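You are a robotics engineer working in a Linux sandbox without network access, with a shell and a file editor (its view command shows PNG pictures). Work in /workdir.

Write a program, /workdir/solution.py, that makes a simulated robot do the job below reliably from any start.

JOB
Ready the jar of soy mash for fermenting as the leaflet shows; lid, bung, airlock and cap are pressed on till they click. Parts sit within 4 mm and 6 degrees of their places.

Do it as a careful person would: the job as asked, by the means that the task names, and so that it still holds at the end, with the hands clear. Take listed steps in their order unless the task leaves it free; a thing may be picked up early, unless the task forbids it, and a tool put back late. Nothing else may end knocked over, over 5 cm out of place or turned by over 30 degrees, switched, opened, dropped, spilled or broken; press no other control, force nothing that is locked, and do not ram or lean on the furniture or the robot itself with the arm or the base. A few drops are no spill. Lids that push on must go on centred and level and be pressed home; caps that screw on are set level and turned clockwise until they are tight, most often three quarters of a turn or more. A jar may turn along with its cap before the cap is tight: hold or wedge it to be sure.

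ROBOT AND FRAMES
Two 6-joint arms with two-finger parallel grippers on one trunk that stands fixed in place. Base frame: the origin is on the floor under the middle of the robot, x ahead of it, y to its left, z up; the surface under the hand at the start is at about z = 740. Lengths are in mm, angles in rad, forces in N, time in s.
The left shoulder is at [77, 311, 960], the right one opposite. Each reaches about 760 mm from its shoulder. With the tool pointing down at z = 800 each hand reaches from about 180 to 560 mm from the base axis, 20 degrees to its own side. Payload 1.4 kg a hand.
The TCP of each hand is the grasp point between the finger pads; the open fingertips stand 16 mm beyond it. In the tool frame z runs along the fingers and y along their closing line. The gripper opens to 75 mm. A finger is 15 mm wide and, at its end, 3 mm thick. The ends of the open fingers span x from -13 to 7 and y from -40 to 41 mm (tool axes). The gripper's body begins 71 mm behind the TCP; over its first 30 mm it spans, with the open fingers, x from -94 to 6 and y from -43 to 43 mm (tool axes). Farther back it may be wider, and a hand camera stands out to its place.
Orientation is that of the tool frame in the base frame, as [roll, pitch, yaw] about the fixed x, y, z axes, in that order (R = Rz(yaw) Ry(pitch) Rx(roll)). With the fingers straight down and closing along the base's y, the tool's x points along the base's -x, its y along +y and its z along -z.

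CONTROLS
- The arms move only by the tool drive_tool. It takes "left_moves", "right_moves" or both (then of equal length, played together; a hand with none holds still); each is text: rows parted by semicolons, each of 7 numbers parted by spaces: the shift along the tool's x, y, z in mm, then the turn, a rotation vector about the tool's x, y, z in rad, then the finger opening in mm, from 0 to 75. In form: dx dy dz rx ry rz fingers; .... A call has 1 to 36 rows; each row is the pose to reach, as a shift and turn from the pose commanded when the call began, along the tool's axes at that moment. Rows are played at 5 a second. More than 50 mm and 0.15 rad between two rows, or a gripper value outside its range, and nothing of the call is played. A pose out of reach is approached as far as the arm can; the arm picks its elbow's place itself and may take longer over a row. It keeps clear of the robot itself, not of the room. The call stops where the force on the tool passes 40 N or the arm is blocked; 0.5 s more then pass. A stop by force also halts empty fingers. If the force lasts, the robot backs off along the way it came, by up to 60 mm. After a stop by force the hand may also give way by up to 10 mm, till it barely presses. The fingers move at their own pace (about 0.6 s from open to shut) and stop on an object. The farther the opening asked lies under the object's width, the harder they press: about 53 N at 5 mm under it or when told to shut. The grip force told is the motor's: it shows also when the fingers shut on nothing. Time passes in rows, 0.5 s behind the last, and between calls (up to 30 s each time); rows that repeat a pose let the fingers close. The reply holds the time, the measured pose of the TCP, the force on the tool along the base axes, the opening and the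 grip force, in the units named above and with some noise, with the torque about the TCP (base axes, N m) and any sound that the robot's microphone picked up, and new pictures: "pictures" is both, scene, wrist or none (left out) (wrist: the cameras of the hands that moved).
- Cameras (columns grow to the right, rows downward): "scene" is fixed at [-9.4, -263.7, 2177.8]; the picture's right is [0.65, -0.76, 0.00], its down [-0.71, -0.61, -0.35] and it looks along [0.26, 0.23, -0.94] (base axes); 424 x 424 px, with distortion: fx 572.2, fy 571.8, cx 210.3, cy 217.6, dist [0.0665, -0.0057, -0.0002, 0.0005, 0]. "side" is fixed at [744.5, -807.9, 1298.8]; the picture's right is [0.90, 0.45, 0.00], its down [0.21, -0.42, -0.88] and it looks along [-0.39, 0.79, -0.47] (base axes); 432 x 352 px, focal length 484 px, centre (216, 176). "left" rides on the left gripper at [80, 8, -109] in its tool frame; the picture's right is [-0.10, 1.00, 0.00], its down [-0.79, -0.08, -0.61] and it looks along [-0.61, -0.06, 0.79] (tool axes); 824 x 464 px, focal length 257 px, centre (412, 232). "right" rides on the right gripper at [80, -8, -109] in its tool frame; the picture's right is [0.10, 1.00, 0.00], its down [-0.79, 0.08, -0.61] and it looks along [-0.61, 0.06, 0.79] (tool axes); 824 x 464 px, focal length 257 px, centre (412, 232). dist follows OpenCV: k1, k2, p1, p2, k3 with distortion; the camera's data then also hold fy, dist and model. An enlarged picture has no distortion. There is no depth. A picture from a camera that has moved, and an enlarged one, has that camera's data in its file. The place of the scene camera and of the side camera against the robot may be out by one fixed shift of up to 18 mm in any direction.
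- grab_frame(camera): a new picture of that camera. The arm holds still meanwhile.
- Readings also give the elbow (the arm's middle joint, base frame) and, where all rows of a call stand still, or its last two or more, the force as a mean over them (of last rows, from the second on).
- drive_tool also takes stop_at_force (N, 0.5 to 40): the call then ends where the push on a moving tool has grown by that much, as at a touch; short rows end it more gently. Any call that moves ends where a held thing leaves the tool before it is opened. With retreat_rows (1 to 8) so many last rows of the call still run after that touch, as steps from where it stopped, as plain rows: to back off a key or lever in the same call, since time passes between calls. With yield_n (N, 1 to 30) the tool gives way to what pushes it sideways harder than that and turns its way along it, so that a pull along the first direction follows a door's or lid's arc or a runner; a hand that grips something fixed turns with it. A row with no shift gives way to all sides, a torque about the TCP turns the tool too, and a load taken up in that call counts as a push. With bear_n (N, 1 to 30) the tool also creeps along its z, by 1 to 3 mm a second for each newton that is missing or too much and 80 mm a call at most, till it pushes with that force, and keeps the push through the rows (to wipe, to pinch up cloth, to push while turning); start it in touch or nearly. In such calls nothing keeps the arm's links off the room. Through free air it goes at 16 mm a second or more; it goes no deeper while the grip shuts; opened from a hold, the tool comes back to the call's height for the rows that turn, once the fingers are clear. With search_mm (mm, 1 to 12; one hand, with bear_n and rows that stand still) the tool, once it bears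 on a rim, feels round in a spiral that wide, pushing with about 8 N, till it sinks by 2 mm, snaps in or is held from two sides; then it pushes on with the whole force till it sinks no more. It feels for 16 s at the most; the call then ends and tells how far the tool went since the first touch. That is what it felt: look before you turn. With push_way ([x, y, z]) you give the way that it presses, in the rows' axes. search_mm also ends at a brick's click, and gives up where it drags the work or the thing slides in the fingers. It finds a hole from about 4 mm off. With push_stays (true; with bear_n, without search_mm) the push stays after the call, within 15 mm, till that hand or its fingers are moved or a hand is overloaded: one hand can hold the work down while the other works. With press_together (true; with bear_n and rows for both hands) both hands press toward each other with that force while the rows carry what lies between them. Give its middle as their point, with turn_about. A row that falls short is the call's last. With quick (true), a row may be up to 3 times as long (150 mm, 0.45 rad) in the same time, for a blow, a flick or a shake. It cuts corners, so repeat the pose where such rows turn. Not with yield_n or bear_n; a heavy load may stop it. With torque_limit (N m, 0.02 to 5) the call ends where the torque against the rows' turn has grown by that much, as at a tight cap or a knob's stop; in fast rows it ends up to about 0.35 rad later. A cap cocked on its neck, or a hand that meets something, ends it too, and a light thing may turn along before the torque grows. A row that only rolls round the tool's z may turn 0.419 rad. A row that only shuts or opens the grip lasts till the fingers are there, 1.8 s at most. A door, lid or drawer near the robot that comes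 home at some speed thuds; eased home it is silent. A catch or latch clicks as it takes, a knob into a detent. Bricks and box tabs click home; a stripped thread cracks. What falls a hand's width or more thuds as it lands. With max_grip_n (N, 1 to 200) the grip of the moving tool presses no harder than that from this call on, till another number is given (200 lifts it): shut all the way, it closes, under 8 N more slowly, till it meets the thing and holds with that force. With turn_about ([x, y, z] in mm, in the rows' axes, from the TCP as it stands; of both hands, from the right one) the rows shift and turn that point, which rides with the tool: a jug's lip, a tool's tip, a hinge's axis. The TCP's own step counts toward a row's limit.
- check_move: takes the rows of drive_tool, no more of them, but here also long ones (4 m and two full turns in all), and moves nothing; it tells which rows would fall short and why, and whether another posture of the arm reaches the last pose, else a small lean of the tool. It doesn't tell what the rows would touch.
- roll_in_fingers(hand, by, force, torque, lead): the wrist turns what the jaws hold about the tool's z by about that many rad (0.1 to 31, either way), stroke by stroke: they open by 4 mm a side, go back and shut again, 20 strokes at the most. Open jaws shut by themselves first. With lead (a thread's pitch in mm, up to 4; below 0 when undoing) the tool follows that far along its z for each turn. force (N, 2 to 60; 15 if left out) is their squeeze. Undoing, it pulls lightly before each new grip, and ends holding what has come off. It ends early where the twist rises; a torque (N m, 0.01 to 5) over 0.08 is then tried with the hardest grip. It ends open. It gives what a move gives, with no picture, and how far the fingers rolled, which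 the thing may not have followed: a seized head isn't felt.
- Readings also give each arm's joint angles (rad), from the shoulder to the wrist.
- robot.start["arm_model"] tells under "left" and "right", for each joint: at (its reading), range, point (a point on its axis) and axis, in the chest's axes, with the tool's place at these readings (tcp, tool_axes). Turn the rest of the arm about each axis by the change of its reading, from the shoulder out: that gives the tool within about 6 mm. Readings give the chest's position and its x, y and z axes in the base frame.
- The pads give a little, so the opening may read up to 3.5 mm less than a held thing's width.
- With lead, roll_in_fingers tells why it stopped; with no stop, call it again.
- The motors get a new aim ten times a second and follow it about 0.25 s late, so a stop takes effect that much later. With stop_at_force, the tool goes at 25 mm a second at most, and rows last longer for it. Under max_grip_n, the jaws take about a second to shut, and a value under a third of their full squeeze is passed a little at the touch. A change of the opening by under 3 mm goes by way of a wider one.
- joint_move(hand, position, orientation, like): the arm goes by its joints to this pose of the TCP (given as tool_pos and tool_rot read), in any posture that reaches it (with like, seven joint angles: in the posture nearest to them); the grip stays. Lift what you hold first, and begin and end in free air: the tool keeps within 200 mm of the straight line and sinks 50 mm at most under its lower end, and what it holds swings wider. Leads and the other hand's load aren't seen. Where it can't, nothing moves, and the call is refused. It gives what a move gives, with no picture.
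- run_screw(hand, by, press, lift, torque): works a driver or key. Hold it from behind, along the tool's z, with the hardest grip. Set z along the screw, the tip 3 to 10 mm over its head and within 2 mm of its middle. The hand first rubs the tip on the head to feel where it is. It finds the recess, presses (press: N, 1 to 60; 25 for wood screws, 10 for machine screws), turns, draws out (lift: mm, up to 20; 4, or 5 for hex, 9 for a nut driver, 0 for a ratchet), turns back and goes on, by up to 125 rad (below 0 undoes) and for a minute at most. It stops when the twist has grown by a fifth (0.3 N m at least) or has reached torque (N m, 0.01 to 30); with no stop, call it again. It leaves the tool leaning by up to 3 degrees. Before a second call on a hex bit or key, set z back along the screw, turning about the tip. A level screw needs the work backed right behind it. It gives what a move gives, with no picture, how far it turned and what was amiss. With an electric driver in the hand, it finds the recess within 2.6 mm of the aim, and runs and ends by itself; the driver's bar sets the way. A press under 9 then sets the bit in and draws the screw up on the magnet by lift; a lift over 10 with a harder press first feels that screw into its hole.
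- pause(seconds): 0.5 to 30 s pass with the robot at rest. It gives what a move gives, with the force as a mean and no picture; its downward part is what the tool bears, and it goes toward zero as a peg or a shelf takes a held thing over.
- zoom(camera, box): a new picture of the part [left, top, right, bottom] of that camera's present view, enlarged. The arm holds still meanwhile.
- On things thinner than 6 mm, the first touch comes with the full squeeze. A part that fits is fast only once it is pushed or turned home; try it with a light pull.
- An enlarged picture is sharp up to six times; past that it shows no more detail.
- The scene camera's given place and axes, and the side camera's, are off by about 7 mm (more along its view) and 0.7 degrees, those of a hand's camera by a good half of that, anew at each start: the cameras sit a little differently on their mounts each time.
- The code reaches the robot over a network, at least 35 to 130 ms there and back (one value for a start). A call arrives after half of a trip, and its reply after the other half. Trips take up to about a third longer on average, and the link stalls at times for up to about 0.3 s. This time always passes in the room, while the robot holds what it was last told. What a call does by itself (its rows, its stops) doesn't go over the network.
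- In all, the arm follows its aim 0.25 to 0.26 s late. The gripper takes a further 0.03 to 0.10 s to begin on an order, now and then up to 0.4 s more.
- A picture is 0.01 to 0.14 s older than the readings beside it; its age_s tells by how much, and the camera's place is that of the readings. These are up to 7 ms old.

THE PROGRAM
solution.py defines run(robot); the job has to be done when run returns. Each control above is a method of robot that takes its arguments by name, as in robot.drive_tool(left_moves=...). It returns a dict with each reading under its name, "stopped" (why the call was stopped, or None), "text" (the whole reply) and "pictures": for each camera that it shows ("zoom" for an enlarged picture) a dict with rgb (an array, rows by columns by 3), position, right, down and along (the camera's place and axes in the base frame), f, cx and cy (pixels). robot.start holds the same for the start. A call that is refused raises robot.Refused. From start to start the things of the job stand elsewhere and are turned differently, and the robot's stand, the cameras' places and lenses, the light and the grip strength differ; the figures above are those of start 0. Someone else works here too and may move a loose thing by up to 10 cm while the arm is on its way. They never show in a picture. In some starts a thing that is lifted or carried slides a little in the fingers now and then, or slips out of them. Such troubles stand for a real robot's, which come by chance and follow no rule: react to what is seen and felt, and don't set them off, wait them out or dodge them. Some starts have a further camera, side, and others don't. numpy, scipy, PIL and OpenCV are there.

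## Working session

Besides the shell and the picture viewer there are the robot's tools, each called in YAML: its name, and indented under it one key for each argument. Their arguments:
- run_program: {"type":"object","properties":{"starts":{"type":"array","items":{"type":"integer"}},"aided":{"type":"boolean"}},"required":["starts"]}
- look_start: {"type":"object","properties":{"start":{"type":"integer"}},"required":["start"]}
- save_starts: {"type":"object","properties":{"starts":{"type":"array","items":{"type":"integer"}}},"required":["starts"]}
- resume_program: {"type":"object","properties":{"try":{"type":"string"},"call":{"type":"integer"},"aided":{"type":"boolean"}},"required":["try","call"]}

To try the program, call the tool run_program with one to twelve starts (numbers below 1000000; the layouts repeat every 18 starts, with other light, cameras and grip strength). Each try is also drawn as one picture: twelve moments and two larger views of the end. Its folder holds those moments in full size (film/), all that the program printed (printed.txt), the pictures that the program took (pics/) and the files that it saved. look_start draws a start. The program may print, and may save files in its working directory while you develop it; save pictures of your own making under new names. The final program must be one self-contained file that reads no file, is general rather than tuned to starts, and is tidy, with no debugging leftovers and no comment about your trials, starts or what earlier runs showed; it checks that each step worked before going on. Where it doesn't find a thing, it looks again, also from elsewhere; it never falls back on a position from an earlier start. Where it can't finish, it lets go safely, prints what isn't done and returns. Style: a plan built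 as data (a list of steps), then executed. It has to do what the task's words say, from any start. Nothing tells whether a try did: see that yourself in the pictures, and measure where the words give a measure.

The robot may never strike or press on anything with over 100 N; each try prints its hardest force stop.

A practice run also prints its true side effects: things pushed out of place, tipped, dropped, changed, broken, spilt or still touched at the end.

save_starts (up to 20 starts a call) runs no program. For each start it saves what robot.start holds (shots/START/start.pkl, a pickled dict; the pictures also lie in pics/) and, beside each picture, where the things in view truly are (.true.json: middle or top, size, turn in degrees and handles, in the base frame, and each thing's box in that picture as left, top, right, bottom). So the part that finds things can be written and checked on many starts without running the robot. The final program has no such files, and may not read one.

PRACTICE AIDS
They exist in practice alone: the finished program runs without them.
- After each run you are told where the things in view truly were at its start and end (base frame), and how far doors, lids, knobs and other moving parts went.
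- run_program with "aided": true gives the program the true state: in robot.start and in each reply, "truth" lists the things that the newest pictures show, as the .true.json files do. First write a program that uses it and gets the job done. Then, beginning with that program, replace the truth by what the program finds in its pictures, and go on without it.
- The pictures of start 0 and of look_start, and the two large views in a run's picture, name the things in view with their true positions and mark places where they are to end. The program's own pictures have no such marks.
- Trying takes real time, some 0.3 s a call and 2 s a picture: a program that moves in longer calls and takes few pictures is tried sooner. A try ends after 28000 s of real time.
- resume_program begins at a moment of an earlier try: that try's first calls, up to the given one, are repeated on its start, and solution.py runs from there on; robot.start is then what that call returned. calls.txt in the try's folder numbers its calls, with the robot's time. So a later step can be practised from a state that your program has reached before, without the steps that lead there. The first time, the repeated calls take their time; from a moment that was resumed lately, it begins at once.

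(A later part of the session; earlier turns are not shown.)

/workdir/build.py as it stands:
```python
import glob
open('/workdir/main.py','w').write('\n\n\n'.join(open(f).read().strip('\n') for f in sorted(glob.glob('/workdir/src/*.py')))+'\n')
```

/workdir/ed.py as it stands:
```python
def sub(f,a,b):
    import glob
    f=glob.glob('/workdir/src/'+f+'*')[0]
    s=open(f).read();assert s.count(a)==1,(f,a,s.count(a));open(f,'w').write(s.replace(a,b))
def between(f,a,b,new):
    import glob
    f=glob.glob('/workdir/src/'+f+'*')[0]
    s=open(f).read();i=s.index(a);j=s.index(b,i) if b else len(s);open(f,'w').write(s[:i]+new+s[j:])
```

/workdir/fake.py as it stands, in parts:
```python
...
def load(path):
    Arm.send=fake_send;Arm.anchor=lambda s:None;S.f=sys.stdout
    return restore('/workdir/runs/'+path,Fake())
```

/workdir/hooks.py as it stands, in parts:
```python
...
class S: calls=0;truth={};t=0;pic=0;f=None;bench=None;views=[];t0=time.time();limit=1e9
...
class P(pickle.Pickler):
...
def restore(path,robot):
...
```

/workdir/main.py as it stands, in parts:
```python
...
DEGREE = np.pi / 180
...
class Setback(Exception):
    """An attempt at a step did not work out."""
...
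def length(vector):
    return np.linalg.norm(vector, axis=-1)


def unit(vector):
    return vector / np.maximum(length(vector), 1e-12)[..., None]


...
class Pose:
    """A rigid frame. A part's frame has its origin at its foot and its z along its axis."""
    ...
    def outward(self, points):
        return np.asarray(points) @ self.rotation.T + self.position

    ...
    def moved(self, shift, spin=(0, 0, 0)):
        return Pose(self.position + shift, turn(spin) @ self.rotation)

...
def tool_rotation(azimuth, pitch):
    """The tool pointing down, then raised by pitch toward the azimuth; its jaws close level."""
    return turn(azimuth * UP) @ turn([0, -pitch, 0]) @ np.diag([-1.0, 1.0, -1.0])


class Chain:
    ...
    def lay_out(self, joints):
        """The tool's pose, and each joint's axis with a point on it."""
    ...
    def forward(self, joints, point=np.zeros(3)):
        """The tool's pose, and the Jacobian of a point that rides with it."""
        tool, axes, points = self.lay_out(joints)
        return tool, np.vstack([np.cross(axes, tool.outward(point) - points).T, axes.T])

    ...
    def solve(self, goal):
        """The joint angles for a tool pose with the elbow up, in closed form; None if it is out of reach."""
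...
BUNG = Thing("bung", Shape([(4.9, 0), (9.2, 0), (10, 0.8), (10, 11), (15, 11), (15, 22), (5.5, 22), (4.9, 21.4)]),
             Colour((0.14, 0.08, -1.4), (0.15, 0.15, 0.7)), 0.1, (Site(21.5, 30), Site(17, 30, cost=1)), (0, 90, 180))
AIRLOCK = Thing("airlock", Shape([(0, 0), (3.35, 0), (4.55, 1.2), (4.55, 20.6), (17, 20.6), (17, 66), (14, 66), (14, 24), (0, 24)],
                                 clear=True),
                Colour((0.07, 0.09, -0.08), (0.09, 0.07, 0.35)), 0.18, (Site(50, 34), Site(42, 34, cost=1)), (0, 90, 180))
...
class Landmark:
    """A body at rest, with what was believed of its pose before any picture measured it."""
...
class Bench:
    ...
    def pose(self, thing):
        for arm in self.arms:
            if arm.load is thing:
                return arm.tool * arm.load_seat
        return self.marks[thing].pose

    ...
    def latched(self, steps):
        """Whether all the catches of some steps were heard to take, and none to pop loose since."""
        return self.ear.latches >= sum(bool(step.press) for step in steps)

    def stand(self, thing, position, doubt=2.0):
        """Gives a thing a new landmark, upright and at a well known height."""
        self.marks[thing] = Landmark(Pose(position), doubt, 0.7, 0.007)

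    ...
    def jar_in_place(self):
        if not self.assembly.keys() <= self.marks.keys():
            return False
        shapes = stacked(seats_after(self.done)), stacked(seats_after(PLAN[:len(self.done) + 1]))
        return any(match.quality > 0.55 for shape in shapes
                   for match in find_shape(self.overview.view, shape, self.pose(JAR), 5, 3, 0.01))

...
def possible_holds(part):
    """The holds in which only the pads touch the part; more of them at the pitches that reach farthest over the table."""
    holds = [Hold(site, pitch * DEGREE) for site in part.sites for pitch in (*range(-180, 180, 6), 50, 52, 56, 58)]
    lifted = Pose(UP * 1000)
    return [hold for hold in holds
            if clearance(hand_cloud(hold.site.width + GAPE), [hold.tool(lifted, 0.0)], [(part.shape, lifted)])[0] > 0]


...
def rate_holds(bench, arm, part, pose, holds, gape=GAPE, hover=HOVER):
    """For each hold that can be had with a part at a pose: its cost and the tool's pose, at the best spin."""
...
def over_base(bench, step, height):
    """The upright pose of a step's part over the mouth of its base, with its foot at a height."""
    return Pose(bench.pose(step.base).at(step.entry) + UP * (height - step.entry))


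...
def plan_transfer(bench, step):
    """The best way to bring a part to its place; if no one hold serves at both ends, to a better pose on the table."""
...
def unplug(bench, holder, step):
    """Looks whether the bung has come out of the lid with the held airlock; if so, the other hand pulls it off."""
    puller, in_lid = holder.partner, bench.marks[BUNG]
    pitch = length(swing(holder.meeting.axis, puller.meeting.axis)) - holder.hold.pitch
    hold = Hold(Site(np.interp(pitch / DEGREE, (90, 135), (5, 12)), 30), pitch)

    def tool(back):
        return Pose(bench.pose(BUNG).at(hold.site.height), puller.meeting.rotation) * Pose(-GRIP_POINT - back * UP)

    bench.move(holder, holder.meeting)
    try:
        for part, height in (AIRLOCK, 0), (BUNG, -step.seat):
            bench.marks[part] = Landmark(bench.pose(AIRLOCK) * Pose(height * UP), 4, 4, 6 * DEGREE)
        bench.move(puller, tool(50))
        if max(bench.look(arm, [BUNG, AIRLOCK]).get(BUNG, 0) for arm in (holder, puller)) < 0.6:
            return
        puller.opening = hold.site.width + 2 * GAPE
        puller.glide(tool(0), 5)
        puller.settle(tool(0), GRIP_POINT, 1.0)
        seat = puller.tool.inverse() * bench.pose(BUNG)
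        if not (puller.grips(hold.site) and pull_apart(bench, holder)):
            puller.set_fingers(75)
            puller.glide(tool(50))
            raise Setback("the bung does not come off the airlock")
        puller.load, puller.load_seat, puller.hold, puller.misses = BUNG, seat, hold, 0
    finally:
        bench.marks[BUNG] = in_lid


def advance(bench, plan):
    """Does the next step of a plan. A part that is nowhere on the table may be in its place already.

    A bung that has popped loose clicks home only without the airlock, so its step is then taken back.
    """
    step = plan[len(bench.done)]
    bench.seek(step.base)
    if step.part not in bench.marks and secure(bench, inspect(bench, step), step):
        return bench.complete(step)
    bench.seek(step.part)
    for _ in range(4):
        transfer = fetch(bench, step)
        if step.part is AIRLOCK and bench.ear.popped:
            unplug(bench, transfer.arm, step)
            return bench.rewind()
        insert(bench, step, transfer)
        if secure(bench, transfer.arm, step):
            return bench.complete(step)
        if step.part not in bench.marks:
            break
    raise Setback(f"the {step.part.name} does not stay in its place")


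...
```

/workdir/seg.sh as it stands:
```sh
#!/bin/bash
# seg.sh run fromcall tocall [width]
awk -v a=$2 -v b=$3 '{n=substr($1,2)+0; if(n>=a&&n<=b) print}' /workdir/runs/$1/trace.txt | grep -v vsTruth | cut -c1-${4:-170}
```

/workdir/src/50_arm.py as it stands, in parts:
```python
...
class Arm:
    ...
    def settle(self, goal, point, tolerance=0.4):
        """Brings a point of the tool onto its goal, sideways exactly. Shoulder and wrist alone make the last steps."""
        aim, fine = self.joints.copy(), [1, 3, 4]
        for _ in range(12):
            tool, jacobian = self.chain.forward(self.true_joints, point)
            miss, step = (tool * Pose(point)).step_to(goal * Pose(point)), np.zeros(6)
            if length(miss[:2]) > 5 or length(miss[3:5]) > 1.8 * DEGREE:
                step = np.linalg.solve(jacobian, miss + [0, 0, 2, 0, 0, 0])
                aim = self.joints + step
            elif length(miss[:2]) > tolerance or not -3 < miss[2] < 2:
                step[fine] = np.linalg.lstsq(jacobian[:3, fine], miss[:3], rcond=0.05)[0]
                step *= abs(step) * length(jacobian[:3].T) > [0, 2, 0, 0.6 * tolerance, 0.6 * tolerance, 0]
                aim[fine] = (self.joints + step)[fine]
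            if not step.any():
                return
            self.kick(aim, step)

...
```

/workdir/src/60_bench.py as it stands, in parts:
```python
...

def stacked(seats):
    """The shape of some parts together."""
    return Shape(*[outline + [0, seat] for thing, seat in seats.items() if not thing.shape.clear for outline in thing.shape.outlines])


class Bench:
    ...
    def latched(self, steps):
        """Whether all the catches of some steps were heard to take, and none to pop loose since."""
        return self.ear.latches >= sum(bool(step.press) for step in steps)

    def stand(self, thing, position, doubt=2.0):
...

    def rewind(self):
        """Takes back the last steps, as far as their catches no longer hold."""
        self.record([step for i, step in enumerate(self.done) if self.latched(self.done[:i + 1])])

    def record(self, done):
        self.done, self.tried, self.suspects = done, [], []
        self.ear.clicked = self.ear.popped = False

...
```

```bash
cd /workdir; ls runs/074_start212 | head -20; ./seg.sh 074_start212 420 440 230; sed -n 436,449p runs/074_start212/calls.txt | cut -c1-330; cat hooks.py
```

```text
L069.jpg
L069.pkl
L070.jpg
L070.pkl
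L071.jpg
L071.pkl
L072.jpg
L072.pkl
L073.jpg
L073.pkl
L074.jpg
L074.pkl
L075.jpg
L075.pkl
L076.jpg
L076.pkl
L077.jpg
L077.pkl
L078.jpg
L078.pkl
[420 703] fingers 75 -> 74.7 ff0.1 tool [524.2  75.7 909.1] F [ 0.6  0.3 -0.4]
[421 703] look L081 l jar q0.70 d[-0.3  0.   0.1]; lid q0.83 d[-0.5  0.  -0.1]; gh post q0.94; ow post q0.88
[422 703] look L082 r jar q0.62 d[ 0.4 -0.1 -0. ]; lid q0.91 d[ 0.2 -0.1  0. ]; sleeve q0.89
[422 703] CHECK lid (5.5,) True [-0.2  0.1  1.7 -0.4  0.1]
[423 705] fingers 30 -> 30.4 ff0.1 tool [524.2  75.7 909. ] F [ 1.6 -0.8  0.1]
[426 709] settle n=2 [-0.5  0.1  0.7 -0.2  0.1 -0.2]
[428 712] settle n=1 [ 0.6 -0.2  0.5 -0.  -0.1 -0. ]
[429 713] dip 5.2 moved [-0.6 -0.1 -3. ] F [-1.2  1.4  2.2]
[430 717] press 11 moved [ 0.3 -0.1  0.5] F [-0.1  0.9  0.2] clicked False
[431 722] CALL drive_tool None ['heard: snap']
[431 722] press 16 moved [0.3 0.2 0.2] F [-5.7  2.7 -2.1] clicked True
[432 726] press 20 moved [-0.6 -0.3 -0.7] F [ 3.4 -1.7  0.3] clicked True
[433 730] press 24 moved [ 0.1  1.  -0.2] F [ 1.2  0.1 -0.3] clicked True
[435 733] fingers 75 -> 74.5 ff0.0 tool [524.2  75.5 912.1] F [ 1.6 -1.2 -0.5]
[435 733] === STEP 5 bung real 145 cpu 17
[435 733] plan bung right final c3.9 h22 ph58 [ 333. -229.  762.] az-127 p33 -> [525.  66. 897.] az48 p58
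[437 738] look L083 r bung q0.72 d[-0.2  2.6 -0.6]
436 763.9 s drive_tool
437 764.7 s joint_move
438 770.9 s drive_tool
439 774.5 s drive_tool
440 778.0 s drive_tool
441 778.1 s grab_frame
442 778.1 s zoom
443 778.2 s zoom
444 778.3 s zoom
445 778.3 s zoom
446 778.4 s zoom
447 778.4 s zoom
448 778.5 s zoom
449 778.5 s zoom
"""dev harness: tracing, overlays, checkpoints"""
import os,sys,pickle,time,traceback,re,functools
os.environ['OMP_NUM_THREADS']='1'
import numpy as np,cv2
import main
from main import *
from ld import draw,TH,rough
np.set_printoptions(precision=1,suppress=True,linewidth=200)
cv2.setNumThreads(1)
class S: calls=0;truth={};t=0;pic=0;f=None;bench=None;views=[];t0=time.time();limit=1e9
def say(*a):
    if S.f is None: S.f=open('trace.txt','w')
    print('[%d %.0f]'%(S.calls,S.t),*a,file=S.f,flush=True)
class Tap:
    def __init__(s,robot,start=None): s._r=robot;s.start=start or robot.start;s.Refused=robot.Refused;s.note(robot.start)
    def note(s,r):
        S.t=r.get('time_s',S.t)
        if r.get('truth'): S.truth=r['truth']
    def __getattr__(s,n):
        f=getattr(s._r,n)
        def g(**k):
            try: r=f(**k)
            except s.Refused as e: say('REFUSED',n,e);raise
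            S.calls+=1;s.note(r);S.last=r
            ex=[l for l in r['text'].split('\n') if l.strip() and not re.match(r'\s*(time_s|left_|right_|chest|\(|picture|zoom)',l)]
            if r['stopped'] or (ex and n!='zoom' and any(w in r['text'] for w in('sound','click','thud','heard','short'))): say('CALL',n,r['stopped'],[e for e in ex if 'joints allow' not in e])
            return r
        return g
NAME={v:k for k,v in TH.items()};NAME[WEIGHTS[1]]='stoneware weight'
def truth_err(thing,pose):
    T=[t for t in S.truth if t['name']==NAME.get(thing)]
    if not T: return ''
    c=lambda t:(rough(t).at(thing.shape.height/2) if thing is JAR else np.array(t['centre']))
    t=min(T,key=lambda t:length(c(t)-pose.at(thing.shape.height/2)))
    return 'vsTruth %s tilt %.1f/%.1f'%(pose.at(thing.shape.height/2)-c(t),pose.tilt/DEGREE,t['tilt'])
def wrap(owner,name,after=None,before=None):
    f=getattr(owner,name)
    @functools.wraps(f)
    def g(*a,**k):
        if before: before(*a,**k)
        r=f(*a,**k)
        if after: after(r,*a,**k)
        return r
    setattr(owner,name,g)
FITS=[]
def note_fit(m,bench,view,thing,guess): FITS.append((view,thing,guess,m,list(view.screens)))
for _n in 'sight','sight_loose':
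    def _mk(f):
        def g(bench,view,thing):
            guess=bench.marks[thing].pose;m=f(bench,view,thing);note_fit(m,bench,view,thing,guess);return m
        return g
    setattr(Bench,_n,_mk(getattr(Bench,_n)))
def after_photo(v,*a): S.view=v;S.rgb=v.rgb
wrap(Bench,'photograph',after_photo)
def after_look(found,bench,arm,wanted=(),*a,**k):
    v=S.view;v.rgb=S.rgb;img=v.rgb.copy();S.pic+=1;nm={t.shape:t for t in bench.marks};out=[]
    for view,t,guess,m,scr in FITS:
        view.screens=scr
        if t in found: draw(view,[(t.shape,bench.marks[t].pose)],img,sp=7)
        elif t in wanted: draw(view,[(t.shape,guess)],img,col=(0,0,255),sp=7)
        out.append('%s%s q%.2f'%('' if t in found else '!',t.name[-7:],m.quality)+(' d%s'%(bench.marks[t].pose.position-guess.position) if t in wanted else ''))
    cv2.imwrite('L%03d.jpg'%S.pic,cv2.cvtColor(img[::-1,::-1],cv2.COLOR_RGB2BGR),[1,88])
    pickle.dump([dict(pic=dict(rgb=cv2.imencode('.png',v.rgb)[1],f=v.focal,c=v.centre),pose=v.pose)]+[dict(name=t.name,guess=g,match=m,screens=[(nm[b].name if b in nm else b if isinstance(b,Fingers) else 'PALM' if b is PALM else 'GLASS' if b is GLASS else 'CAM',p) for b,p in scr]) for _,t,g,m,scr in FITS],open('L%03d.pkl'%S.pic,'wb'))
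    v.rgb=None
    say('look L%03d'%S.pic,arm.side[0],'; '.join(out));FITS.clear()
    for t in wanted:
        if t in found and S.last.get('truth') and arm.side==S.worker: say('      ',t.name[-7:],truth_err(t,bench.marks[t].pose))
S.worker=''
wrap(Bench,'look',after_look,lambda *a,**k:FITS.clear())
def desc(t): z=t.axis;return '%s az%.0f p%.0f'%(t.position.round(),np.arctan2(z[1],z[0])/DEGREE,np.arccos(np.clip(-z[2],-1,1))/DEGREE)
def after_plan(T,bench,step,*a,**k): S.worker=T.arm.side;say('plan',step.part.name,T.arm.side,'final' if T.final else 'STAGE','c%.1f h%.0f ph%.0f'%(T.cost,T.hold.site.height,T.hold.pitch/DEGREE),desc(T.pick),'->',desc(T.place))
wrap(main,'plan_transfer',after_plan)
wrap(Arm,'set_fingers',lambda r,arm,o,*a,**k:say("fingers %.0f -> %.1f ff%s"%(o,arm.width,getattr(S,"last",{}).get(arm.side+"_finger_force")),'tool',arm.tool.position,'F',arm.force))
def before_press(arm,*a): S.z=arm.tool.position
wrap(Arm,'press',lambda r,arm,f,*a:say('press',f,'moved',arm.tool.position-S.z,'F',arm.force,'clicked',arm.ear.clicked),before_press)
def before_settle(*a,**k): S.c0=S.calls
KF=[]
def before_kick(arm,aim,step): S.kj=arm.joints.copy();S.kk=arm.kicks.copy()
def after_kick(r,arm,aim,step):
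    if not KF: KF.append(open('kicks.txt','w'))
    print(S.calls,arm.side[0],arm.load.name[-6:].strip() if arm.load else '-',*(step*1e3).round(1),'|',*((arm.joints-S.kj)*1e3).round(1),'|',*(S.kk[(step>0).astype(int),np.arange(6)]*1e3).round(1),file=KF[0],flush=True)
wrap(Arm,'kick',after_kick,before_kick)
wrap(Arm,'comes_loose',lambda r,arm:say('comes_loose',r,arm.tool.position-S.z),lambda arm:before_press(arm,0))
wrap(Arm,'settle',lambda r,arm,goal,point=np.zeros(3),*a,**k:say('settle n=%d'%(S.calls-S.c0),(arm.tool*Pose(point)).step_to(goal*Pose(point))*[1,1,1,57,57,57]),before_settle)
def rel(bench,step,h): return misfit(over_base(bench,step,h),bench.pose(step.part))*[1,1,1,57,57,57]
wrap(main,'watch',lambda r,bench,arm,step,*a,**k:say('   held-vs-entry',rel(bench,step,step.entry)[:5]))
wrap(main,'lower',lambda r,bench,arm,step:say('lower',r,'vs seat',rel(bench,step,step.seat)[:5],'F',arm.force))
wrap(main,'check',lambda r,bench,arm,step,*a:say('CHECK',step.part.name,a,r,rel(bench,step,step.seat)[:5] if step.part in bench.marks else 'unseen'))
wrap(Arm,'dip',lambda r,arm,d,*a:say('dip %.1f'%d,'moved',arm.tool.position-S.z,'F',arm.force),before_press)
def after_survey(r,bench,survey):
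    v=survey.view;img=v.rgb.copy();scr=v.screens;v.screens=[];draw(v,[(t.shape,bench.pose(t)) for t in bench.marks],img);S.pic+=1;v.screens=scr
    cv2.imwrite('S%03d.jpg'%S.pic,cv2.cvtColor(img,cv2.COLOR_RGB2BGR),[1,85]);pickle.dump(dict(rgb=cv2.imencode('.png',v.rgb)[1],f=v.focal,c=v.centre,pose=v.pose,truth=S.truth,done=len(bench.done),marks={t.name:bench.pose(t) for t in bench.marks}),open('S%03d.pkl'%S.pic,'wb'))
    say('survey S%03d'%S.pic,'missing',[t.name for t in bench.SEARCH_ORDER+[JAR,SLEEVE] if t not in bench.marks])
wrap(Bench,'search',after_survey)
wrap(main,'pull_apart',lambda r,b,h:say('pull_apart',r,h.tool.position,h.partner.tool.position))
wrap(Bench,'rewind',lambda r,b:say('REWIND',len(b.done)))
wrap(Bench,'jar_in_place',lambda r,b:say('jar_in_place',r))
def after_cal(r,bench):
    S.truth=bench.robot.start.get('truth',[])
    for t,m in bench.marks.items():
        if t in NAME: say('   ',t.name[-8:],truth_err(t,m.pose))
wrap(Bench,'calibrate',after_cal)
_init=Setback.__init__
def sb(self,*a):
    say('SETBACK',*a);Exception.__init__(self,*a)
    if time.time()-S.t0>S.limit: raise KeyboardInterrupt
Setback.__init__=sb
SHARED={id(o):n for n,o in [*vars(main).items(),*[('WEIGHTS[%d]'%i,w) for i,w in enumerate(WEIGHTS)],*[('PLAN[%d]'%i,w) for i,w in enumerate(PLAN)]] if isinstance(o,(Thing,Shape,Step))}
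SHARED.update({id(eval(n).shape):n+'.shape' for n in list(SHARED.values()) if isinstance(eval(n),Thing)})
class P(pickle.Pickler):
    def persistent_id(s,o):
        if isinstance(o,Tap): return 'ROBOT'
        if isinstance(o,np.ndarray) and o.ndim>=2 and o.size>100000: return 'np.zeros((2,2,3))'
        return SHARED.get(id(o))
def checkpoint(bench,plan):
    n=len(bench.done);step=plan[n];say('=== STEP',n,step.part.name,'real %.0f cpu %.0f'%(time.time()-S.t0,time.process_time()))
    if not os.path.exists('ck%d.pkl'%n):
        with open('ck%d.pkl'%n,'wb') as f: pickle.dump((S.calls,S.pic,bench.robot.start),f);P(f).dump(bench)
    if n>=S.stop: raise KeyboardInterrupt
wrap(main,'advance',before=checkpoint)
def restore(path,robot):
    with open(path,'rb') as f:
        S.calls,S.pic,start=pickle.load(f);ROBOT=Tap(robot,start)
        class U(pickle.Unpickler):
            def persistent_load(s,n): return ROBOT if n=='ROBOT' else eval(n)
        b=U(f).load()
        for a in b.arms: a.rig.chain=a.chain=Chain(start,a.side)
        b.suspects=[];b.arms[0].partner,b.arms[1].partner=b.arms[::-1]
        for a in b.arms: a.offside=Pose([170,560*a.outward,990],tool_rotation(35*a.outward*DEGREE,0));a.misses=0;a.lookouts=[Pose([x,y*a.outward,940],tool_rotation(az*a.outward*DEGREE,p*DEGREE)) for x,y,az,p in ((420,330,0,12),(340,260,15,30),(420,170,-35,28))]
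        if not hasattr(b,'ear'):
            b.ear=Ear();b.ear.latches=sum(a.latches for a in b.arms)
        for a in b.arms: a.ear=b.ear;a.meeting=Arm(ROBOT,a.side,Ear()).meeting
        b.adjust()
        return b
def verdict(robot):
    T=robot.grab_frame(camera='scene')['truth'];J=[t for t in T if t['name']=='mash jar'][0];c=rough(J).position[:2];sl=c+79.2*heading(J['yaw']*DEGREE)[:2]
    say('VERDICT',' '.join('%s %.1f/%.0f/%.0f'%(t['name'][-5:],length(np.array(t['centre'][:2])-(sl if 'therm' in t['name'] else c)),t['centre'][2],t['tilt']) for t in T if t['name'] in TH and t is not J))
def go(robot,resume=None,stop=99,limit=3000):
    S.stop=stop;S.limit=limit
    try:
        if resume:
            b=restore(resume,robot);carry_out(b,PLAN);report(b,persist(b,finish))
        else: main.run(Tap(robot))
    except KeyboardInterrupt: pass
    except Exception: say(traceback.format_exc());print(traceback.format_exc()[-300:])
    try: verdict(robot)
    except Exception as e: say('no verdict',e)
    say('END real %.0f cpu %.0f'%(time.time()-S.t0,time.process_time()))
```

```bash
cd /workdir; awk '$1>=436 && $1<=448' runs/074_start212/kicks.txt | cut -c1-200; ./seg.sh 074_start212 447 475 200; grep -n "survey\|plan \|STAGE" runs/074_start212/trace.txt | sed -n 1,14p | cut -c1-200; ls runs/074_start212/film runs/074_start212/pics | head -30
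```

```text
440 r - 0.0 94.4 0.0 -69.5 -14.0 0.0 | -3.1 15.8 -23.8 30.0 -6.5 -2.2 | 6.3 25.7 14.0 13.1 1.2 8.4
441 r - 0.0 96.1 0.0 -74.2 -13.1 0.0 | 0.7 8.2 -10.2 15.3 -3.3 -0.2 | 6.3 30.7 14.0 18.1 6.2 8.4
442 r - 7.1 41.7 63.2 -138.8 3.1 0.6 | 1.5 -22.7 30.7 -42.2 3.1 0.1 | 6.3 35.7 14.0 23.1 7.9 8.4
443 r - 0.0 95.2 0.0 -69.1 -9.3 0.0 | -0.9 1.8 2.2 2.3 -3.1 -1.0 | 6.3 40.7 14.0 27.0 11.2 8.4
444 r - 0.0 91.2 0.0 -74.1 -7.9 0.0 | 0.0 7.3 -11.0 12.0 -0.4 0.5 | 6.3 42.0 14.0 27.0 16.2 8.4
445 r - 0.0 92.7 0.0 -74.2 -7.3 0.0 | 0.3 1.7 -2.2 6.3 -2.4 0.9 | 6.3 42.0 14.0 27.0 21.0 8.4
446 r - 0.0 92.9 0.0 -78.2 -4.3 0.0 | -0.1 2.7 -5.0 6.9 -2.1 -0.7 | 6.3 42.0 14.0 27.0 21.0 8.4
[447 753] CALL drive_tool stopped in row 3 (right hand): the force on the tool passed its limit at 40 N (the readings are from after the stop); the commanded pose is now the measured one ['stops so fa
[447 753] SETBACK the right arm did not get there (stopped in row 3 (right hand): the force on the tool passed its limit at 40 N (the readings are from after the stop); the commanded pose is now the m
[450 757] fingers 75 -> 74.8 ff0.0 tool [ 330.9 -227.5  795.9] F [ 0.2 -1.  -0.5]
[471 778] jar_in_place True
[471 778] survey S084 missing []
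[471 778] === STEP 5 bung real 178 cpu 26
[471 778] plan bung right final c6.5 h22 ph66 [ 328. -228.  764.] az-95 p26 -> [524.  66. 896.] az48 p66
[474 794] look L085 r bung q0.68 d[0.7 0.4 1.7]
15:[349 550] plan airlock left final c0.5 h50 ph36 [527.  75. 928.] az-28 p36 -> [527.  74. 935.] az-24 p36
36:[391 654] plan lid left final c0.7 h25 ph36 [526.  74. 880.] az-29 p36 -> [527.  74. 882.] az-24 p36
81:[435 733] plan bung right final c3.9 h22 ph58 [ 333. -229.  762.] az-127 p33 -> [525.  66. 897.] az48 p58
88:[471 778] survey S084 missing []
90:[471 778] plan bung right final c6.5 h22 ph66 [ 328. -228.  764.] az-95 p26 -> [524.  66. 896.] az48 p66
143:[526 887] plan airlock left final c0.5 h50 ph36 [375. 356. 799.] az15 p36 -> [526.  74. 935.] az-24 p36
196:[582 1005] plan airlock left final c1.1 h50 ph36 [528.  77. 927.] az-60 p36 -> [528.  77. 935.] az-60 p36
216:[628 1113] plan lid left final c0.7 h25 ph36 [526.  74. 880.] az-22 p36 -> [526.  74. 881.] az-24 p36
226:[658 1156] survey S111 missing ['lid']
244:[675 1210] plan lid left final c1.4 h25 ph36 [521.  73. 878.] az10 p36 -> [524.  72. 881.] az12 p36
254:[712 1259] survey S117 missing ['lid']
263:[720 1286] plan lid left final c3.0 h25 ph42 [514.  73. 880.] az42 p42 -> [524.  70. 880.] az36 p42
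273:[754 1340] survey S123 missing ['lid']
282:[762 1366] plan lid left final c3.4 h25 ph60 [509.  81. 878.] az-25 p60 -> [522.  78. 878.] az-36 p60
runs/074_start212/film:
00_515s.png
01_636s.png
02_744s.png
03_916s.png
04_1129s.png
05_1259s.png
06_1417s.png
07_1591s.png
08_1955s.png
09_2405s.png
10_2807s.png
11_3156s.png

runs/074_start212/pics:
1006_zoom.json
1006_zoom.png
1007_zoom.json
1007_zoom.png
1014_zoom.json
1014_zoom.png
1015_zoom.json
1015_zoom.png
1022_zoom.json
1022_zoom.png
1023_zoom.json
1023_zoom.png
1026_zoom.json
1026_zoom.png
1042_zoom.json
```

View /workdir/runs/074_start212/L083.jpg

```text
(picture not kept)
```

```bash
cd /workdir; cat > /tmp/c.py <<'E'
import pickle,numpy as np
import hooks
from main import *
class R:
    class Refused(Exception): pass
    start={}
b=hooks.restore('runs/059_start212/ck7.pkl',R())
for t,m in b.marks.items(): print(t.name,m.pose.position.round(),round(m.pose.tilt/DEGREE))
t=Pose([333,-229,762],tool_rotation(-127*DEGREE,33*DEGREE))
print('camera',t.outward(np.array([[85,0,-117],[48,0,-103],[71,0,-103]])))
E
PYTHONPATH=/workdir python3 /tmp/c.py; grep -i "thermo" runs/074_start212/*.txt | head -5 | cut -c1-250
cat > /tmp/k.py <<'E'
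import glob,numpy as np
for f in sorted(glob.glob('/workdir/runs/05[79]_*/kicks.txt')):
    L=[l.split() for l in open(f)];prev=None;out=[]
    for l in L:
        i=l.index('|');c=int(l[0]);st=np.array(l[i-6:i],float)
        n=1 if prev is None or c!=prev+1 else n+1
        prev=c
        if abs(st[1])>22: out.append((c,n,round(st[1])))
    print(f.split('/')[-2],len(L),out)
E
python3 /tmp/k.py
```

```text
057_start193 119 []
057_start195 127 []
057_start196 110 []
057_start197 81 []
057_start199 124 []
057_start208 100 []
059_start198 114 []
059_start201 132 [(111, 1, -24)]
059_start203 79 [(269, 5, -30)]
059_start205 87 [(100, 1, -29)]
059_start206 160 [(123, 1, -26), (172, 1, -35)]
059_start209 110 []
059_start210 124 []
059_start212 104 []Traceback (most recent call last):
  File "/tmp/c.py", line 2, in <module>
    import hooks
  File "/workdir/hooks.py", line 4, in <module>
    import numpy as np,cv2
ModuleNotFoundError: No module named 'cv2'
```

```bash
cd /workdir; PYTHONPATH=$PYTHONPATH:/workdir python3 /tmp/c.py
```

```text
lid [531.  72. 848.] 0
jar [532.  70. 736.] 1
sleeve [541.  -8. 737.] 0
pressing plate [531.  72. 803.] 0
sealing ring [532.  71. 837.] 0
first weight [531.  72. 808.] 0
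second weight [530.  72. 824.] 0
cap [ 436. -354.  746.] 9
float [ 486. -386.  741.] 0
bung [531.  73. 867.] 0
high post [ 573. -308.  750.] 0
low post [ 572. -233.  752.] 0
airlock [531.  73. 869.] 0
thermometer [ 254. -485.  742.] 75
camera [[ 414.3 -121.2  813.8]
 [ 391.  -152.   822.2]
 [ 402.6 -136.6  809.7]]
```

```bash
cd /workdir; cat > /tmp/e.py <<'E'
from ed import *
sub('50','''            if length(miss[:2]) > 5 or length(miss[3:5]) > 1.8 * DEGREE:
''','''            if miss[2] < -13:
                raise Setback(f"something holds up the {self.side} hand")
            if length(miss[:2]) > 5 or length(miss[3:5]) > 1.8 * DEGREE:
''')
sub('60','''        return self.ear.latches >= sum(bool(step.press) for step in steps)
''','''        return self.ear.latches >= catches(steps)
''')
sub('60','''def stacked(seats):''','''def catches(steps):
    return sum(step.press is not None for step in steps)


def stacked(seats):''')
between('60','    def rewind(self):','    def record(self, done):','''    def take_back(self):
        """Counts the last step as not done."""
        self.record(self.done[:-1])
        self.ear.latches = catches(self.done)

''')
E
PYTHONPATH=$PYTHONPATH:/workdir python3 /tmp/e.py; cat ed.py; grep -n "def take_back" -A12 src/60_bench.py; ./seg.sh 074_start212 340 392 170
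```

```text
def sub(f,a,b):
    import glob
    f=glob.glob('/workdir/src/'+f+'*')[0]
    s=open(f).read();assert s.count(a)==1,(f,a,s.count(a));open(f,'w').write(s.replace(a,b))
def between(f,a,b,new):
    import glob
    f=glob.glob('/workdir/src/'+f+'*')[0]
    s=open(f).read();i=s.index(a);j=s.index(b,i) if b else len(s);open(f,'w').write(s[:i]+new+s[j:])
105:    def take_back(self):
106-        """Counts the last step as not done."""
107-        self.record(self.done[:-1])
108-        self.ear.latches = catches(self.done)
109-
110-    def record(self, done):
111-        self.done, self.tried, self.suspects = done, [], []
112-        self.ear.clicked = self.ear.popped = False
113-
114-    def obstacles(self, without=None):
115-        bulk = {JAR: GLASS, CAP: TOWER if CAP in self.assembly else CAP.shape}
116-        return TRUNK + self.fixtures + [(bulk.get(thing, thing.shape), self.pose(thing))
117-                                        for thing in self.marks if thing is not without]
[340 540] CALL drive_tool None ['heard: snap']
[342 543] fingers 48 -> 47.6 ff0.1 tool [534.2  75.2 953.7] F [-1.5 -0.2 -0.1]
[345 547] settle n=2 [-0.2  0.1  1.3  0.1 -0.3  0.3]
[346 547] look L069 r airlock q0.85 d[ 0.5 -0.4 -0.3]; bung q0.64 d[ 0.3 -0.3  0.1]
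[347 547] look L070 l airlock q0.78 d[-0.   0.3 -0.5]; bung q0.64 d[-0.2  0.1 -0.3]; gh post q0.93; ow post q0.82
[349 550] fingers 75 -> 74.8 ff0.0 tool [524.3  66.2 971.8] F [ 0.  -0.3  0.6]
[349 550] === STEP 6 airlock real 20 cpu 2
[349 550] plan airlock left final c0.5 h50 ph36 [527.  75. 928.] az-28 p36 -> [527.  74. 935.] az-24 p36
[353 569] look L071 l airlock q0.90 d[-0.2 -0.8 -0.3]; lid q0.81; gh post q0.95; bung q0.73; ow post q0.87
[356 574] settle n=1 [-0.1 -0.5 -0.7  0.1  0.2 -0.1]
[357 576] CALL drive_tool None ['heard: pop']
[357 576] fingers 0 -> 32.7 ff59.7 tool [526.5  74.  928.7] F [ 0.7  0.3 -0.4]
[358 578] comes_loose True [-1.1  1.  12.5]
[364 598] look L072 l airlock q0.90 d[-0.7  0.3 -0.7]; bung q0.40 d[-0.7  2.1 -0.6]
[365 598] look L073 r airlock q0.82 d[ 1.9  0.3 -0.4]; bung q0.77 d[ 2.  -0.8 -0.5]
[367 604] settle n=1 [-0.5  0.4  1.5  0.   0.1  0.2]
[368 605] fingers 0 -> 28.6 ff60.2 tool [311.6 -14.1 951.5] F [-0.3  0.5  0. ]
[379 616] CALL drive_tool None ['heard: pop']
[379 616] pull_apart True [313.4  40.1 984.7] [312.6 -15.5 950. ]
[379 616] REWIND 4
[379 616] === STEP 4 lid real 62 cpu 7
[384 637] fingers 53 -> 52.7 ff0.1 tool [373.2 359.1 798. ] F [0.3 0.5 0.3]
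[386 640] fingers 75 -> 74.4 ff0.1 tool [373.5 359.1 838.3] F [ 0.4 -0.1  0. ]
[389 651] fingers 49 -> 48.5 ff0.0 tool [ 321.1 -249.4  761.4] F [0.6 0.5 1. ]
[391 654] fingers 75 -> 74.6 ff0.0 tool [ 321.2 -249.3  801.8] F [ 1.3 -0.2 -0.4]
[391 654] plan lid left final c0.7 h25 ph36 [526.  74. 880.] az-29 p36 -> [527.  74. 882.] az-24 p36
```

```bash
cd /workdir; cat > /tmp/e.py <<'E'
from ed import *
sub('80','''    """Looks whether the bung has come out of the lid with the held airlock; if so, the other hand pulls it off."""
''','''    """Tells whether the bung has come out of the lid with the held airlock; if so, the other hand pulls it off."""
''')
sub('80','''< 0.6:
            return
        puller.opening''','''< 0.6:
            return False
        puller.opening''')
sub('80','''BUNG, seat, hold, 0
    finally:''','''BUNG, seat, hold, 0
        return True
    finally:''')
sub('80','''        if step.part is AIRLOCK and bench.ear.popped:
            unplug(bench, transfer.arm, step)
            return bench.rewind()
''','''        if step.base is BUNG and bench.ear.popped and (unplug(bench, transfer.arm, step) or not bench.latched(bench.done)):
            return bench.take_back()
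''')
E
PYTHONPATH=$PYTHONPATH:/workdir python3 /tmp/e.py; sed -i "s/wrap(Bench,'rewind'/wrap(Bench,'take_back'/" hooks.py; python3 build.py; cat t44.py; cat fake.py; cat dev_solution.py; tail -5 runs/071_start219/printed.txt
```

```text
from fake import *
for p in sys.argv[1:]:
    b=load(p);b.fixtures=b.fixtures;t=time.time()
    try: main.plan_transfer(b,PLAN[len(b.done)])
    except Setback: pass
for a in b.arms:
    b.move(a,a.parking);b.move(a,a.offside);print(a.true_joints.round(2).tolist(),a.chain.spare(a.true_joints).round(2).tolist(),a.chain.solve(a.parking).round(2).tolist())
    print(clearance(hand_cloud(75),[a.tool],TRUNK),a.tool.outward(hand_cloud(75)).min(0),a.tool.outward(hand_cloud(75)).max(0),length(a.tool.outward(hand_cloud(75))[:,None]-a.chain.links(a.true_joints)[::3]).min())
import hooks
from hooks import *
class Fake:
    Refused=KeyError;start={}
ROWS=[]
def fake_send(self,aims,**o):
    self.joints=aims[-1].copy();ROWS.append(np.array(aims))
def load(path):
    Arm.send=fake_send;Arm.anchor=lambda s:None;S.f=sys.stdout
    return restore('/workdir/runs/'+path,Fake())
import sys,os
os.environ['OMP_NUM_THREADS']='1'
sys.path.insert(0,'/workdir')
import hooks
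def run(robot): hooks.go(robot)
Setback: the pressing plate cannot be taken as it lies.
Setback: the pressing plate is not to be seen.
Setback: the pressing plate cannot be taken as it lies.
Setback: the pressing plate cannot be taken as it lies.
Not done: fit the pressing plate to the jar; fit the first weight to the pressing plate; fit the second weight to the pressing plate; fit the sealing ring to the jar; fit the lid to the jar; fit the bung to the lid; fit the airlock to the bung; fit the float to the airlock; fit the cap to the airlock; fit the thermometer to the sleeve.
```

```bash
cd /workdir; cat > t48.py <<'E'
import sys,io,glob,multiprocessing as mp
from fake import *
def job(p):
    b=load(p);S.f=io.StringIO();out=[]
    for n,step in enumerate(PLAN):
        part=step.part
        if part not in b.marks: continue
        old=b.marks[part];P=b.pose(part)
        sh=np.array([77,311*np.sign(P.position[1]),0]);d=unit((P.position-sh)*[1,1,0])
        if step.base not in b.marks: continue
        res=[]
        for dist in (100,70,40):
            q=P.moved(d*dist);b.marks[part]=Landmark(q)
            try: T=main.plan_transfer(b,step);res.append('%d ok c%.0f'%(dist,T.cost));break
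            except Setback: res.append('%d NO r=%.0f'%(dist,length((q.position-sh)[:2])))
        if len(res)>1 or 'NO' in res[0]: out.append('%s %s %s'%(part.name,P.position.round(),res))
        b.stand(part,over_base(b,step,step.seat).position);b.done=PLAN[:n+1]
    return p,out
if __name__=='__main__':
    ps=[p[len('/workdir/runs/'):] for p in sorted(glob.glob('/workdir/runs/05[79]_*/ck0.pkl'))]
    with mp.Pool(4) as pool:
        for p,out in pool.imap(job,ps): print(p,*out,sep='\n    ',flush=True)
E
nproc; time timeout 550 python3 t48.py
```

```text
2
057_start193/ck0.pkl
    pressing plate [669. 374. 748.] ['100 NO r=696', '70 ok c7']
057_start195/ck0.pkl
    cap [ 556. -136.  750.] ['100 NO r=610', '70 ok c1']
057_start196/ck0.pkl
    cap [ 660. -269.  745.] ['100 NO r=685', '70 NO r=655', '40 ok c4']
057_start197/ck0.pkl
    bung [ 342. -319.  740.] ['100 NO r=365', '70 ok c3']
057_start199/ck0.pkl
    cap [ 638. -421.  739.] ['100 NO r=672', '70 ok c4']
057_start208/ck0.pkl
059_start198/ck0.pkl
059_start201/ck0.pkl
    lid [ 616. -120.  750.] ['100 NO r=672', '70 ok c2']
    float [466. -38. 740.] ['100 NO r=575', '70 ok c3']
    cap [ 400. -309.  740.] ['100 NO r=423', '70 NO r=393', '40 NO r=363']
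    thermometer [ 617. -368.  769.] ['100 NO r=643', '70 NO r=613', '40 NO r=583']
059_start203/ck0.pkl
    cap [ 348. -259.  740.] ['100 NO r=376', '70 NO r=346', '40 NO r=316']
    thermometer [ 685. -342.  739.] ['100 NO r=708', '70 NO r=678', '40 NO r=648']
059_start205/ck0.pkl
    pressing plate [682. 379. 742.] ['100 NO r=709', '70 ok c3']
    lid [ 673. -251.  746.] ['100 NO r=699', '70 NO r=669', '40 ok c2']
059_start206/ck0.pkl
    thermometer [ 551. -280.  758.] ['100 NO r=575', '70 ok c11']
059_start209/ck0.pkl
    cap [ 667. -256.  740.] ['100 NO r=692', '70 NO r=662', '40 NO r=632']
059_start210/ck0.pkl
    airlock [ 596. -269.  751.] ['100 NO r=621', '70 ok c1']
    cap [ 388. -258.  746.] ['100 NO r=415', '70 NO r=385', '40 ok c4']
059_start212/ck0.pkl
real	3m11.475s
user	6m17.557s
sys	0m0.199s
```

```bash
cd /workdir; cat src/10_geometry.py
```

```text
"""Readies the jar of soy mash for fermenting, part by part, as its leaflet shows.

Every part is a body of revolution, so its pose is measured by fitting its outline to a picture.
The same sightings calibrate arms and cameras. Lengths are in mm, angles in rad, forces in N.
"""
import contextlib
import itertools
from dataclasses import dataclass

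import cv2
import numpy as np
from scipy.linalg import block_diag
from scipy.ndimage import gaussian_filter1d
from scipy.spatial import cKDTree
from scipy.spatial.transform import Rotation

UP = np.array([0.0, 0.0, 1.0])
DEGREE = np.pi / 180
TABLE = 740.0


class Setback(Exception):
    """An attempt at a step did not work out."""


# ---------------------------------------------------------------------------------- geometry

def length(vector):
    return np.linalg.norm(vector, axis=-1)


def unit(vector):
    return vector / np.maximum(length(vector), 1e-12)[..., None]


def skew(v):
    return np.array([[0, -v[2], v[1]], [v[2], 0, -v[0]], [-v[1], v[0], 0]])


def turn(vector):
    """The rotation matrix of a rotation vector."""
    return cv2.Rodrigues(np.array(vector, float))[0]


def turn_vector(matrix):
    return Rotation.from_matrix(matrix).as_rotvec()


def angle_about(axis, start, end):
    return np.arctan2(axis @ skew(start) @ end, start @ end - (start @ axis) * (end @ axis))


def swing(start, end):
    """The rotation vector of the shortest turn from one direction to another."""
    normal = skew(start) @ end
    if length(normal) < 1e-9:
        return np.zeros(3) if start @ end > 0 else np.pi * unit(np.cross(start, [0.6, 0.8, 0.0]))
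    return unit(normal) * np.arctan2(length(normal), start @ end)


def heading(angle):
    return np.stack([np.cos(angle), np.sin(angle), 0.0 * angle], -1)


def all_round(count):
    return np.linspace(0, 2 * np.pi, count, endpoint=False)


class Pose:
    """A rigid frame. A part's frame has its origin at its foot and its z along its axis."""

    def __init__(self, position, rotation=np.eye(3)):
        self.position = np.array(position, float)
        self.rotation = rotation

    @staticmethod
    def along(position, axis):
        return Pose(position, turn(swing(UP, axis)))

    @property
    def axis(self):
        return self.rotation[:, 2]

    @property
    def tilt(self):
        return length(swing(UP, self.axis))

    def __mul__(self, other):
        return Pose(self.outward(other.position), self.rotation @ other.rotation)

    def inverse(self):
        return Pose(-self.position @ self.rotation, self.rotation.T)

    def outward(self, points):
        return np.asarray(points) @ self.rotation.T + self.position

    def inward(self, points):
        return (points - self.position) @ self.rotation

    def at(self, height):
        return self.position + height * self.axis

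    def moved(self, shift, spin=(0, 0, 0)):
        return Pose(self.position + shift, turn(spin) @ self.rotation)

    def step_to(self, other):
        """The shift and the rotation vector that lead to another pose."""
        return np.r_[other.position - self.position, turn_vector(other.rotation @ self.rotation.T)]

    def carried(self, start, end):
        """This pose, moved along with a part that goes from one pose to another without spinning."""
        rotation = turn(swing(start.axis, end.axis))
        return Pose(end.position + rotation @ (self.position - start.position), rotation @ self.rotation)

    def toward(self, other, share):
        step = share * self.step_to(other)
        return self.moved(step[:3], step[3:])


def tool_rotation(azimuth, pitch):
    """The tool pointing down, then raised by pitch toward the azimuth; its jaws close level."""
    return turn(azimuth * UP) @ turn([0, -pitch, 0]) @ np.diag([-1.0, 1.0, -1.0])


class Chain:
    """The kinematics of one arm, as the robot describes them."""

    JOINTS = [0, 1, 3, 4, 5, 6]
    WEIGHTS = np.array([1, 1, 1, 200, 200, 200.0])

    def __init__(self, start, side):
        model = start["arm_model"][side]
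        chest = np.array(start["chest position"])
        self.rest = np.array(model["at"])[self.JOINTS]
        self.low, self.high = np.array(model["range"])[self.JOINTS].T
        self.low[2] += 0.45  # the force that is reckoned for a nearly straight arm would stop it
        self.points = np.array(model["point"])[self.JOINTS] + chest
        self.axes = unit(np.array(model["axis"])[self.JOINTS])
        self.tool = Pose(model["tcp"] + chest, Rotation.from_matrix(np.transpose(model["tool_axes"])).as_matrix())

    def lay_out(self, joints):
        """The tool's pose, and each joint's axis with a point on it."""
        rotation, shift = np.eye(3), np.zeros(3)
        axes, points = np.empty((6, 3)), np.empty((6, 3))
        for i, angle in enumerate(joints - self.rest):
            axes[i], points[i] = rotation @ self.axes[i], rotation @ self.points[i] + shift
            rotation = rotation @ turn(self.axes[i] * angle)
            shift = points[i] - rotation @ self.points[i]
        return Pose(shift, rotation) * self.tool, axes, points

    def forward(self, joints, point=np.zeros(3)):
        """The tool's pose, and the Jacobian of a point that rides with it."""
        tool, axes, points = self.lay_out(joints)
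        return tool, np.vstack([np.cross(axes, tool.outward(point) - points).T, axes.T])

    def links(self, joints):
        """Points along the arm, from the shoulder to the hand."""
        points = self.lay_out(joints)[2][[1, 2, 3, 5]]
        return np.linspace(points[:-1], points[1:], 9).reshape(-1, 3)

    def inverse(self, goal, joints, low=-np.inf, high=np.inf):
        """The joint angles, between some bounds, that come nearest to a tool pose."""
        for _ in range(40):
            tool, jacobian = self.forward(joints)
            jacobian, miss = jacobian * self.WEIGHTS[:, None], tool.step_to(goal) * self.WEIGHTS
            pull = jacobian.T @ miss
            free = ((joints > low) | (pull > 0)) & ((joints < high) | (pull < 0))
            step = np.linalg.solve(jacobian.T @ jacobian * np.outer(free, free) + 30 * np.eye(6), pull * free)
            moved = np.clip(joints + step * min(1, 0.4 / max(abs(step).max(), 1e-9)), low, high)
            if abs(moved - joints).max() < 2e-5:
                break
            joints = moved
        return joints

    def solve(self, goal):
        """The joint angles for a tool pose with the elbow up, in closed form; None if it is out of reach."""
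        (waist, hinge, _, _, yaw, roll), points = self.axes, self.points
        wrist = points[5] + roll * ((points[4] - points[5]) @ roll)
        target = goal.outward(self.tool.inward(wrist)) - points[0]
        swivel = angle_about(waist, wrist - points[0], target)
        back = turn(-swivel * waist)
        rotation = back @ goal.rotation @ self.tool.rotation.T
        pointing = rotation @ roll
        across = unit(skew(hinge) @ pointing) * np.sign(yaw @ skew(hinge) @ roll)
        pitch = angle_about(hinge, yaw, across)
        pitched = turn(pitch * hinge)
        upper, fore = points[2] - points[1], points[3] - points[2]
        span = back @ target + points[0] - pitched @ (wrist - points[3]) - points[1]
        cosine = (span @ span - upper @ upper - fore @ fore) / (2 * length(upper) * length(fore))
        if abs(cosine) > 1:
            return None
        elbow = np.arccos(cosine) - angle_about(hinge, upper, fore)
        shoulder = angle_about(hinge, upper + turn(elbow * hinge) @ fore, span)
        joints = self.rest + [swivel, shoulder, elbow, pitch - shoulder - elbow,
                              angle_about(across, pitched @ roll, pointing), angle_about(pointing, across, rotation @ yaw)]
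        return (joints + np.pi) % (2 * np.pi) - np.pi

    def spare(self, joints):
        """How far each joint is from its limits."""
        return np.minimum(joints - self.low, self.high - joints)
```

```bash
cd /workdir; cat > /tmp/c.py <<'E'
from fake import *
import io,json
b=load('057_start193/ck0.pkl');a=b.arms[0]
np.set_printoptions(precision=2)
print(a.chain.low,a.chain.high,a.chain.points)
for e in (0,0.2,0.3,0.45,0.53,0.8,1.2):
    q=a.chain.solve(Pose([700,311,790],tool_rotation(0,55*DEGREE)));q[2]=e
    J=a.chain.forward(q)[1].copy();J[:3]/=1000
    pts=a.chain.lay_out(q)[2]
    F=np.linalg.inv(J.T)[:3]
    print(e,'span',length(pts[3]-pts[1]).round(1),'worst F',max(length(F@(np.array([.4,1.4,1.2,.15,.1,.08])*s)) for s in itertools.product((1,-1),repeat=6)).round(1))
for part,step in ((PLATE,PLAN[0]),(LID,PLAN[4]),(CAP,PLAN[8]),(RING,PLAN[3]),(WEIGHTS[0],PLAN[1]),(BUNG,PLAN[5]),(FLOAT,PLAN[7]),(AIRLOCK,PLAN[6])):
    H=possible_holds(part);best=None
    b.marks={};b.fixtures=[]
    for r in range(620,780,4):
        R=rate_holds(b,a,part,Pose([77+r,311,741]),H)
        if R: best=r,[(h.site.height,round(h.pitch/DEGREE)) for h in R]
    print(part.name,best)
import glob
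far={}
for n in range(18):
    for t in json.load(open(glob.glob('/workdir/shots/%d/pics/*scene*.true.json'%n)[0]))['things'] if 0 else []: pass
E
PYTHONPATH=$PYTHONPATH:/workdir python3 /tmp/c.py; cat truths.py
```

```text
[-2.58 -1.54  0.48 -1.54  0.03 -2.06] [3.02 2.06 3.05 1.54 3.11 2.06] [[  60.   300.   919. ]
 [  77.   310.5  959.9]
 [  98.9  323.9 1222.7]
 [ 313.7  456.  1228.7]
 [ 347.6  476.9 1154.9]
 [ 314.   456.6 1119.4]]
0 span 512.6 worst F 63.5
0.2 span 516.2 worst F 379.7
0.3 span 516.1 worst F 253.5
0.45 span 513.5 worst F 72.6
0.53 span 510.9 worst F 52.7
0.8 span 496.2 worst F 27.6
1.2 span 458.0 worst F 16.7
pressing plate (704, [(39, 60), (44, 60)])
lid (692, [(25, 56)])
cap (672, [(11.5, 50)])
sealing ring (680, [(11.5, 50), (11.5, 50)])
first weight (680, [(15, 52)])
bung (684, [(21.5, 54)])
float (692, [(25, 56)])
airlock (720, [(50, 66)])
import json,pickle,glob
import numpy as np
def truth(s):
    T={}
    for f in sorted(glob.glob(f'shots/{s}/pics/*.true.json')):
        for t in json.load(open(f))['things']:
            T[(t['name'],tuple(t['centre']))]=t
    return list(T.values())
if __name__=='__main__':
  A={}
  for s in range(18):
    st=pickle.load(open(f'shots/{s}/start.pkl','rb'))
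    p=st['pictures']
    print(s,list(p),p['scene']['position'],p['scene']['f'],p['scene']['rgb'].shape,p['left']['f'],p['left']['rgb'].shape,st['chest position'],st['left_tool_pos'],p['side']['position'] if 'side' in p else None)
    for t in truth(s): A.setdefault(t['name'],[]).append((s,t))
  for n in A:
    print(n)
    for s,t in A[n]: print('  ',s,[int(v) for v in t['centre']],[int(v) for v in t['size']],int(t['yaw']),t['tilt'],[int(v) for v in t['foot_top_z']],{k:v for k,v in t.items() if k not in('name','centre','size','yaw','tilt','foot_top_z','box')} or '')
```

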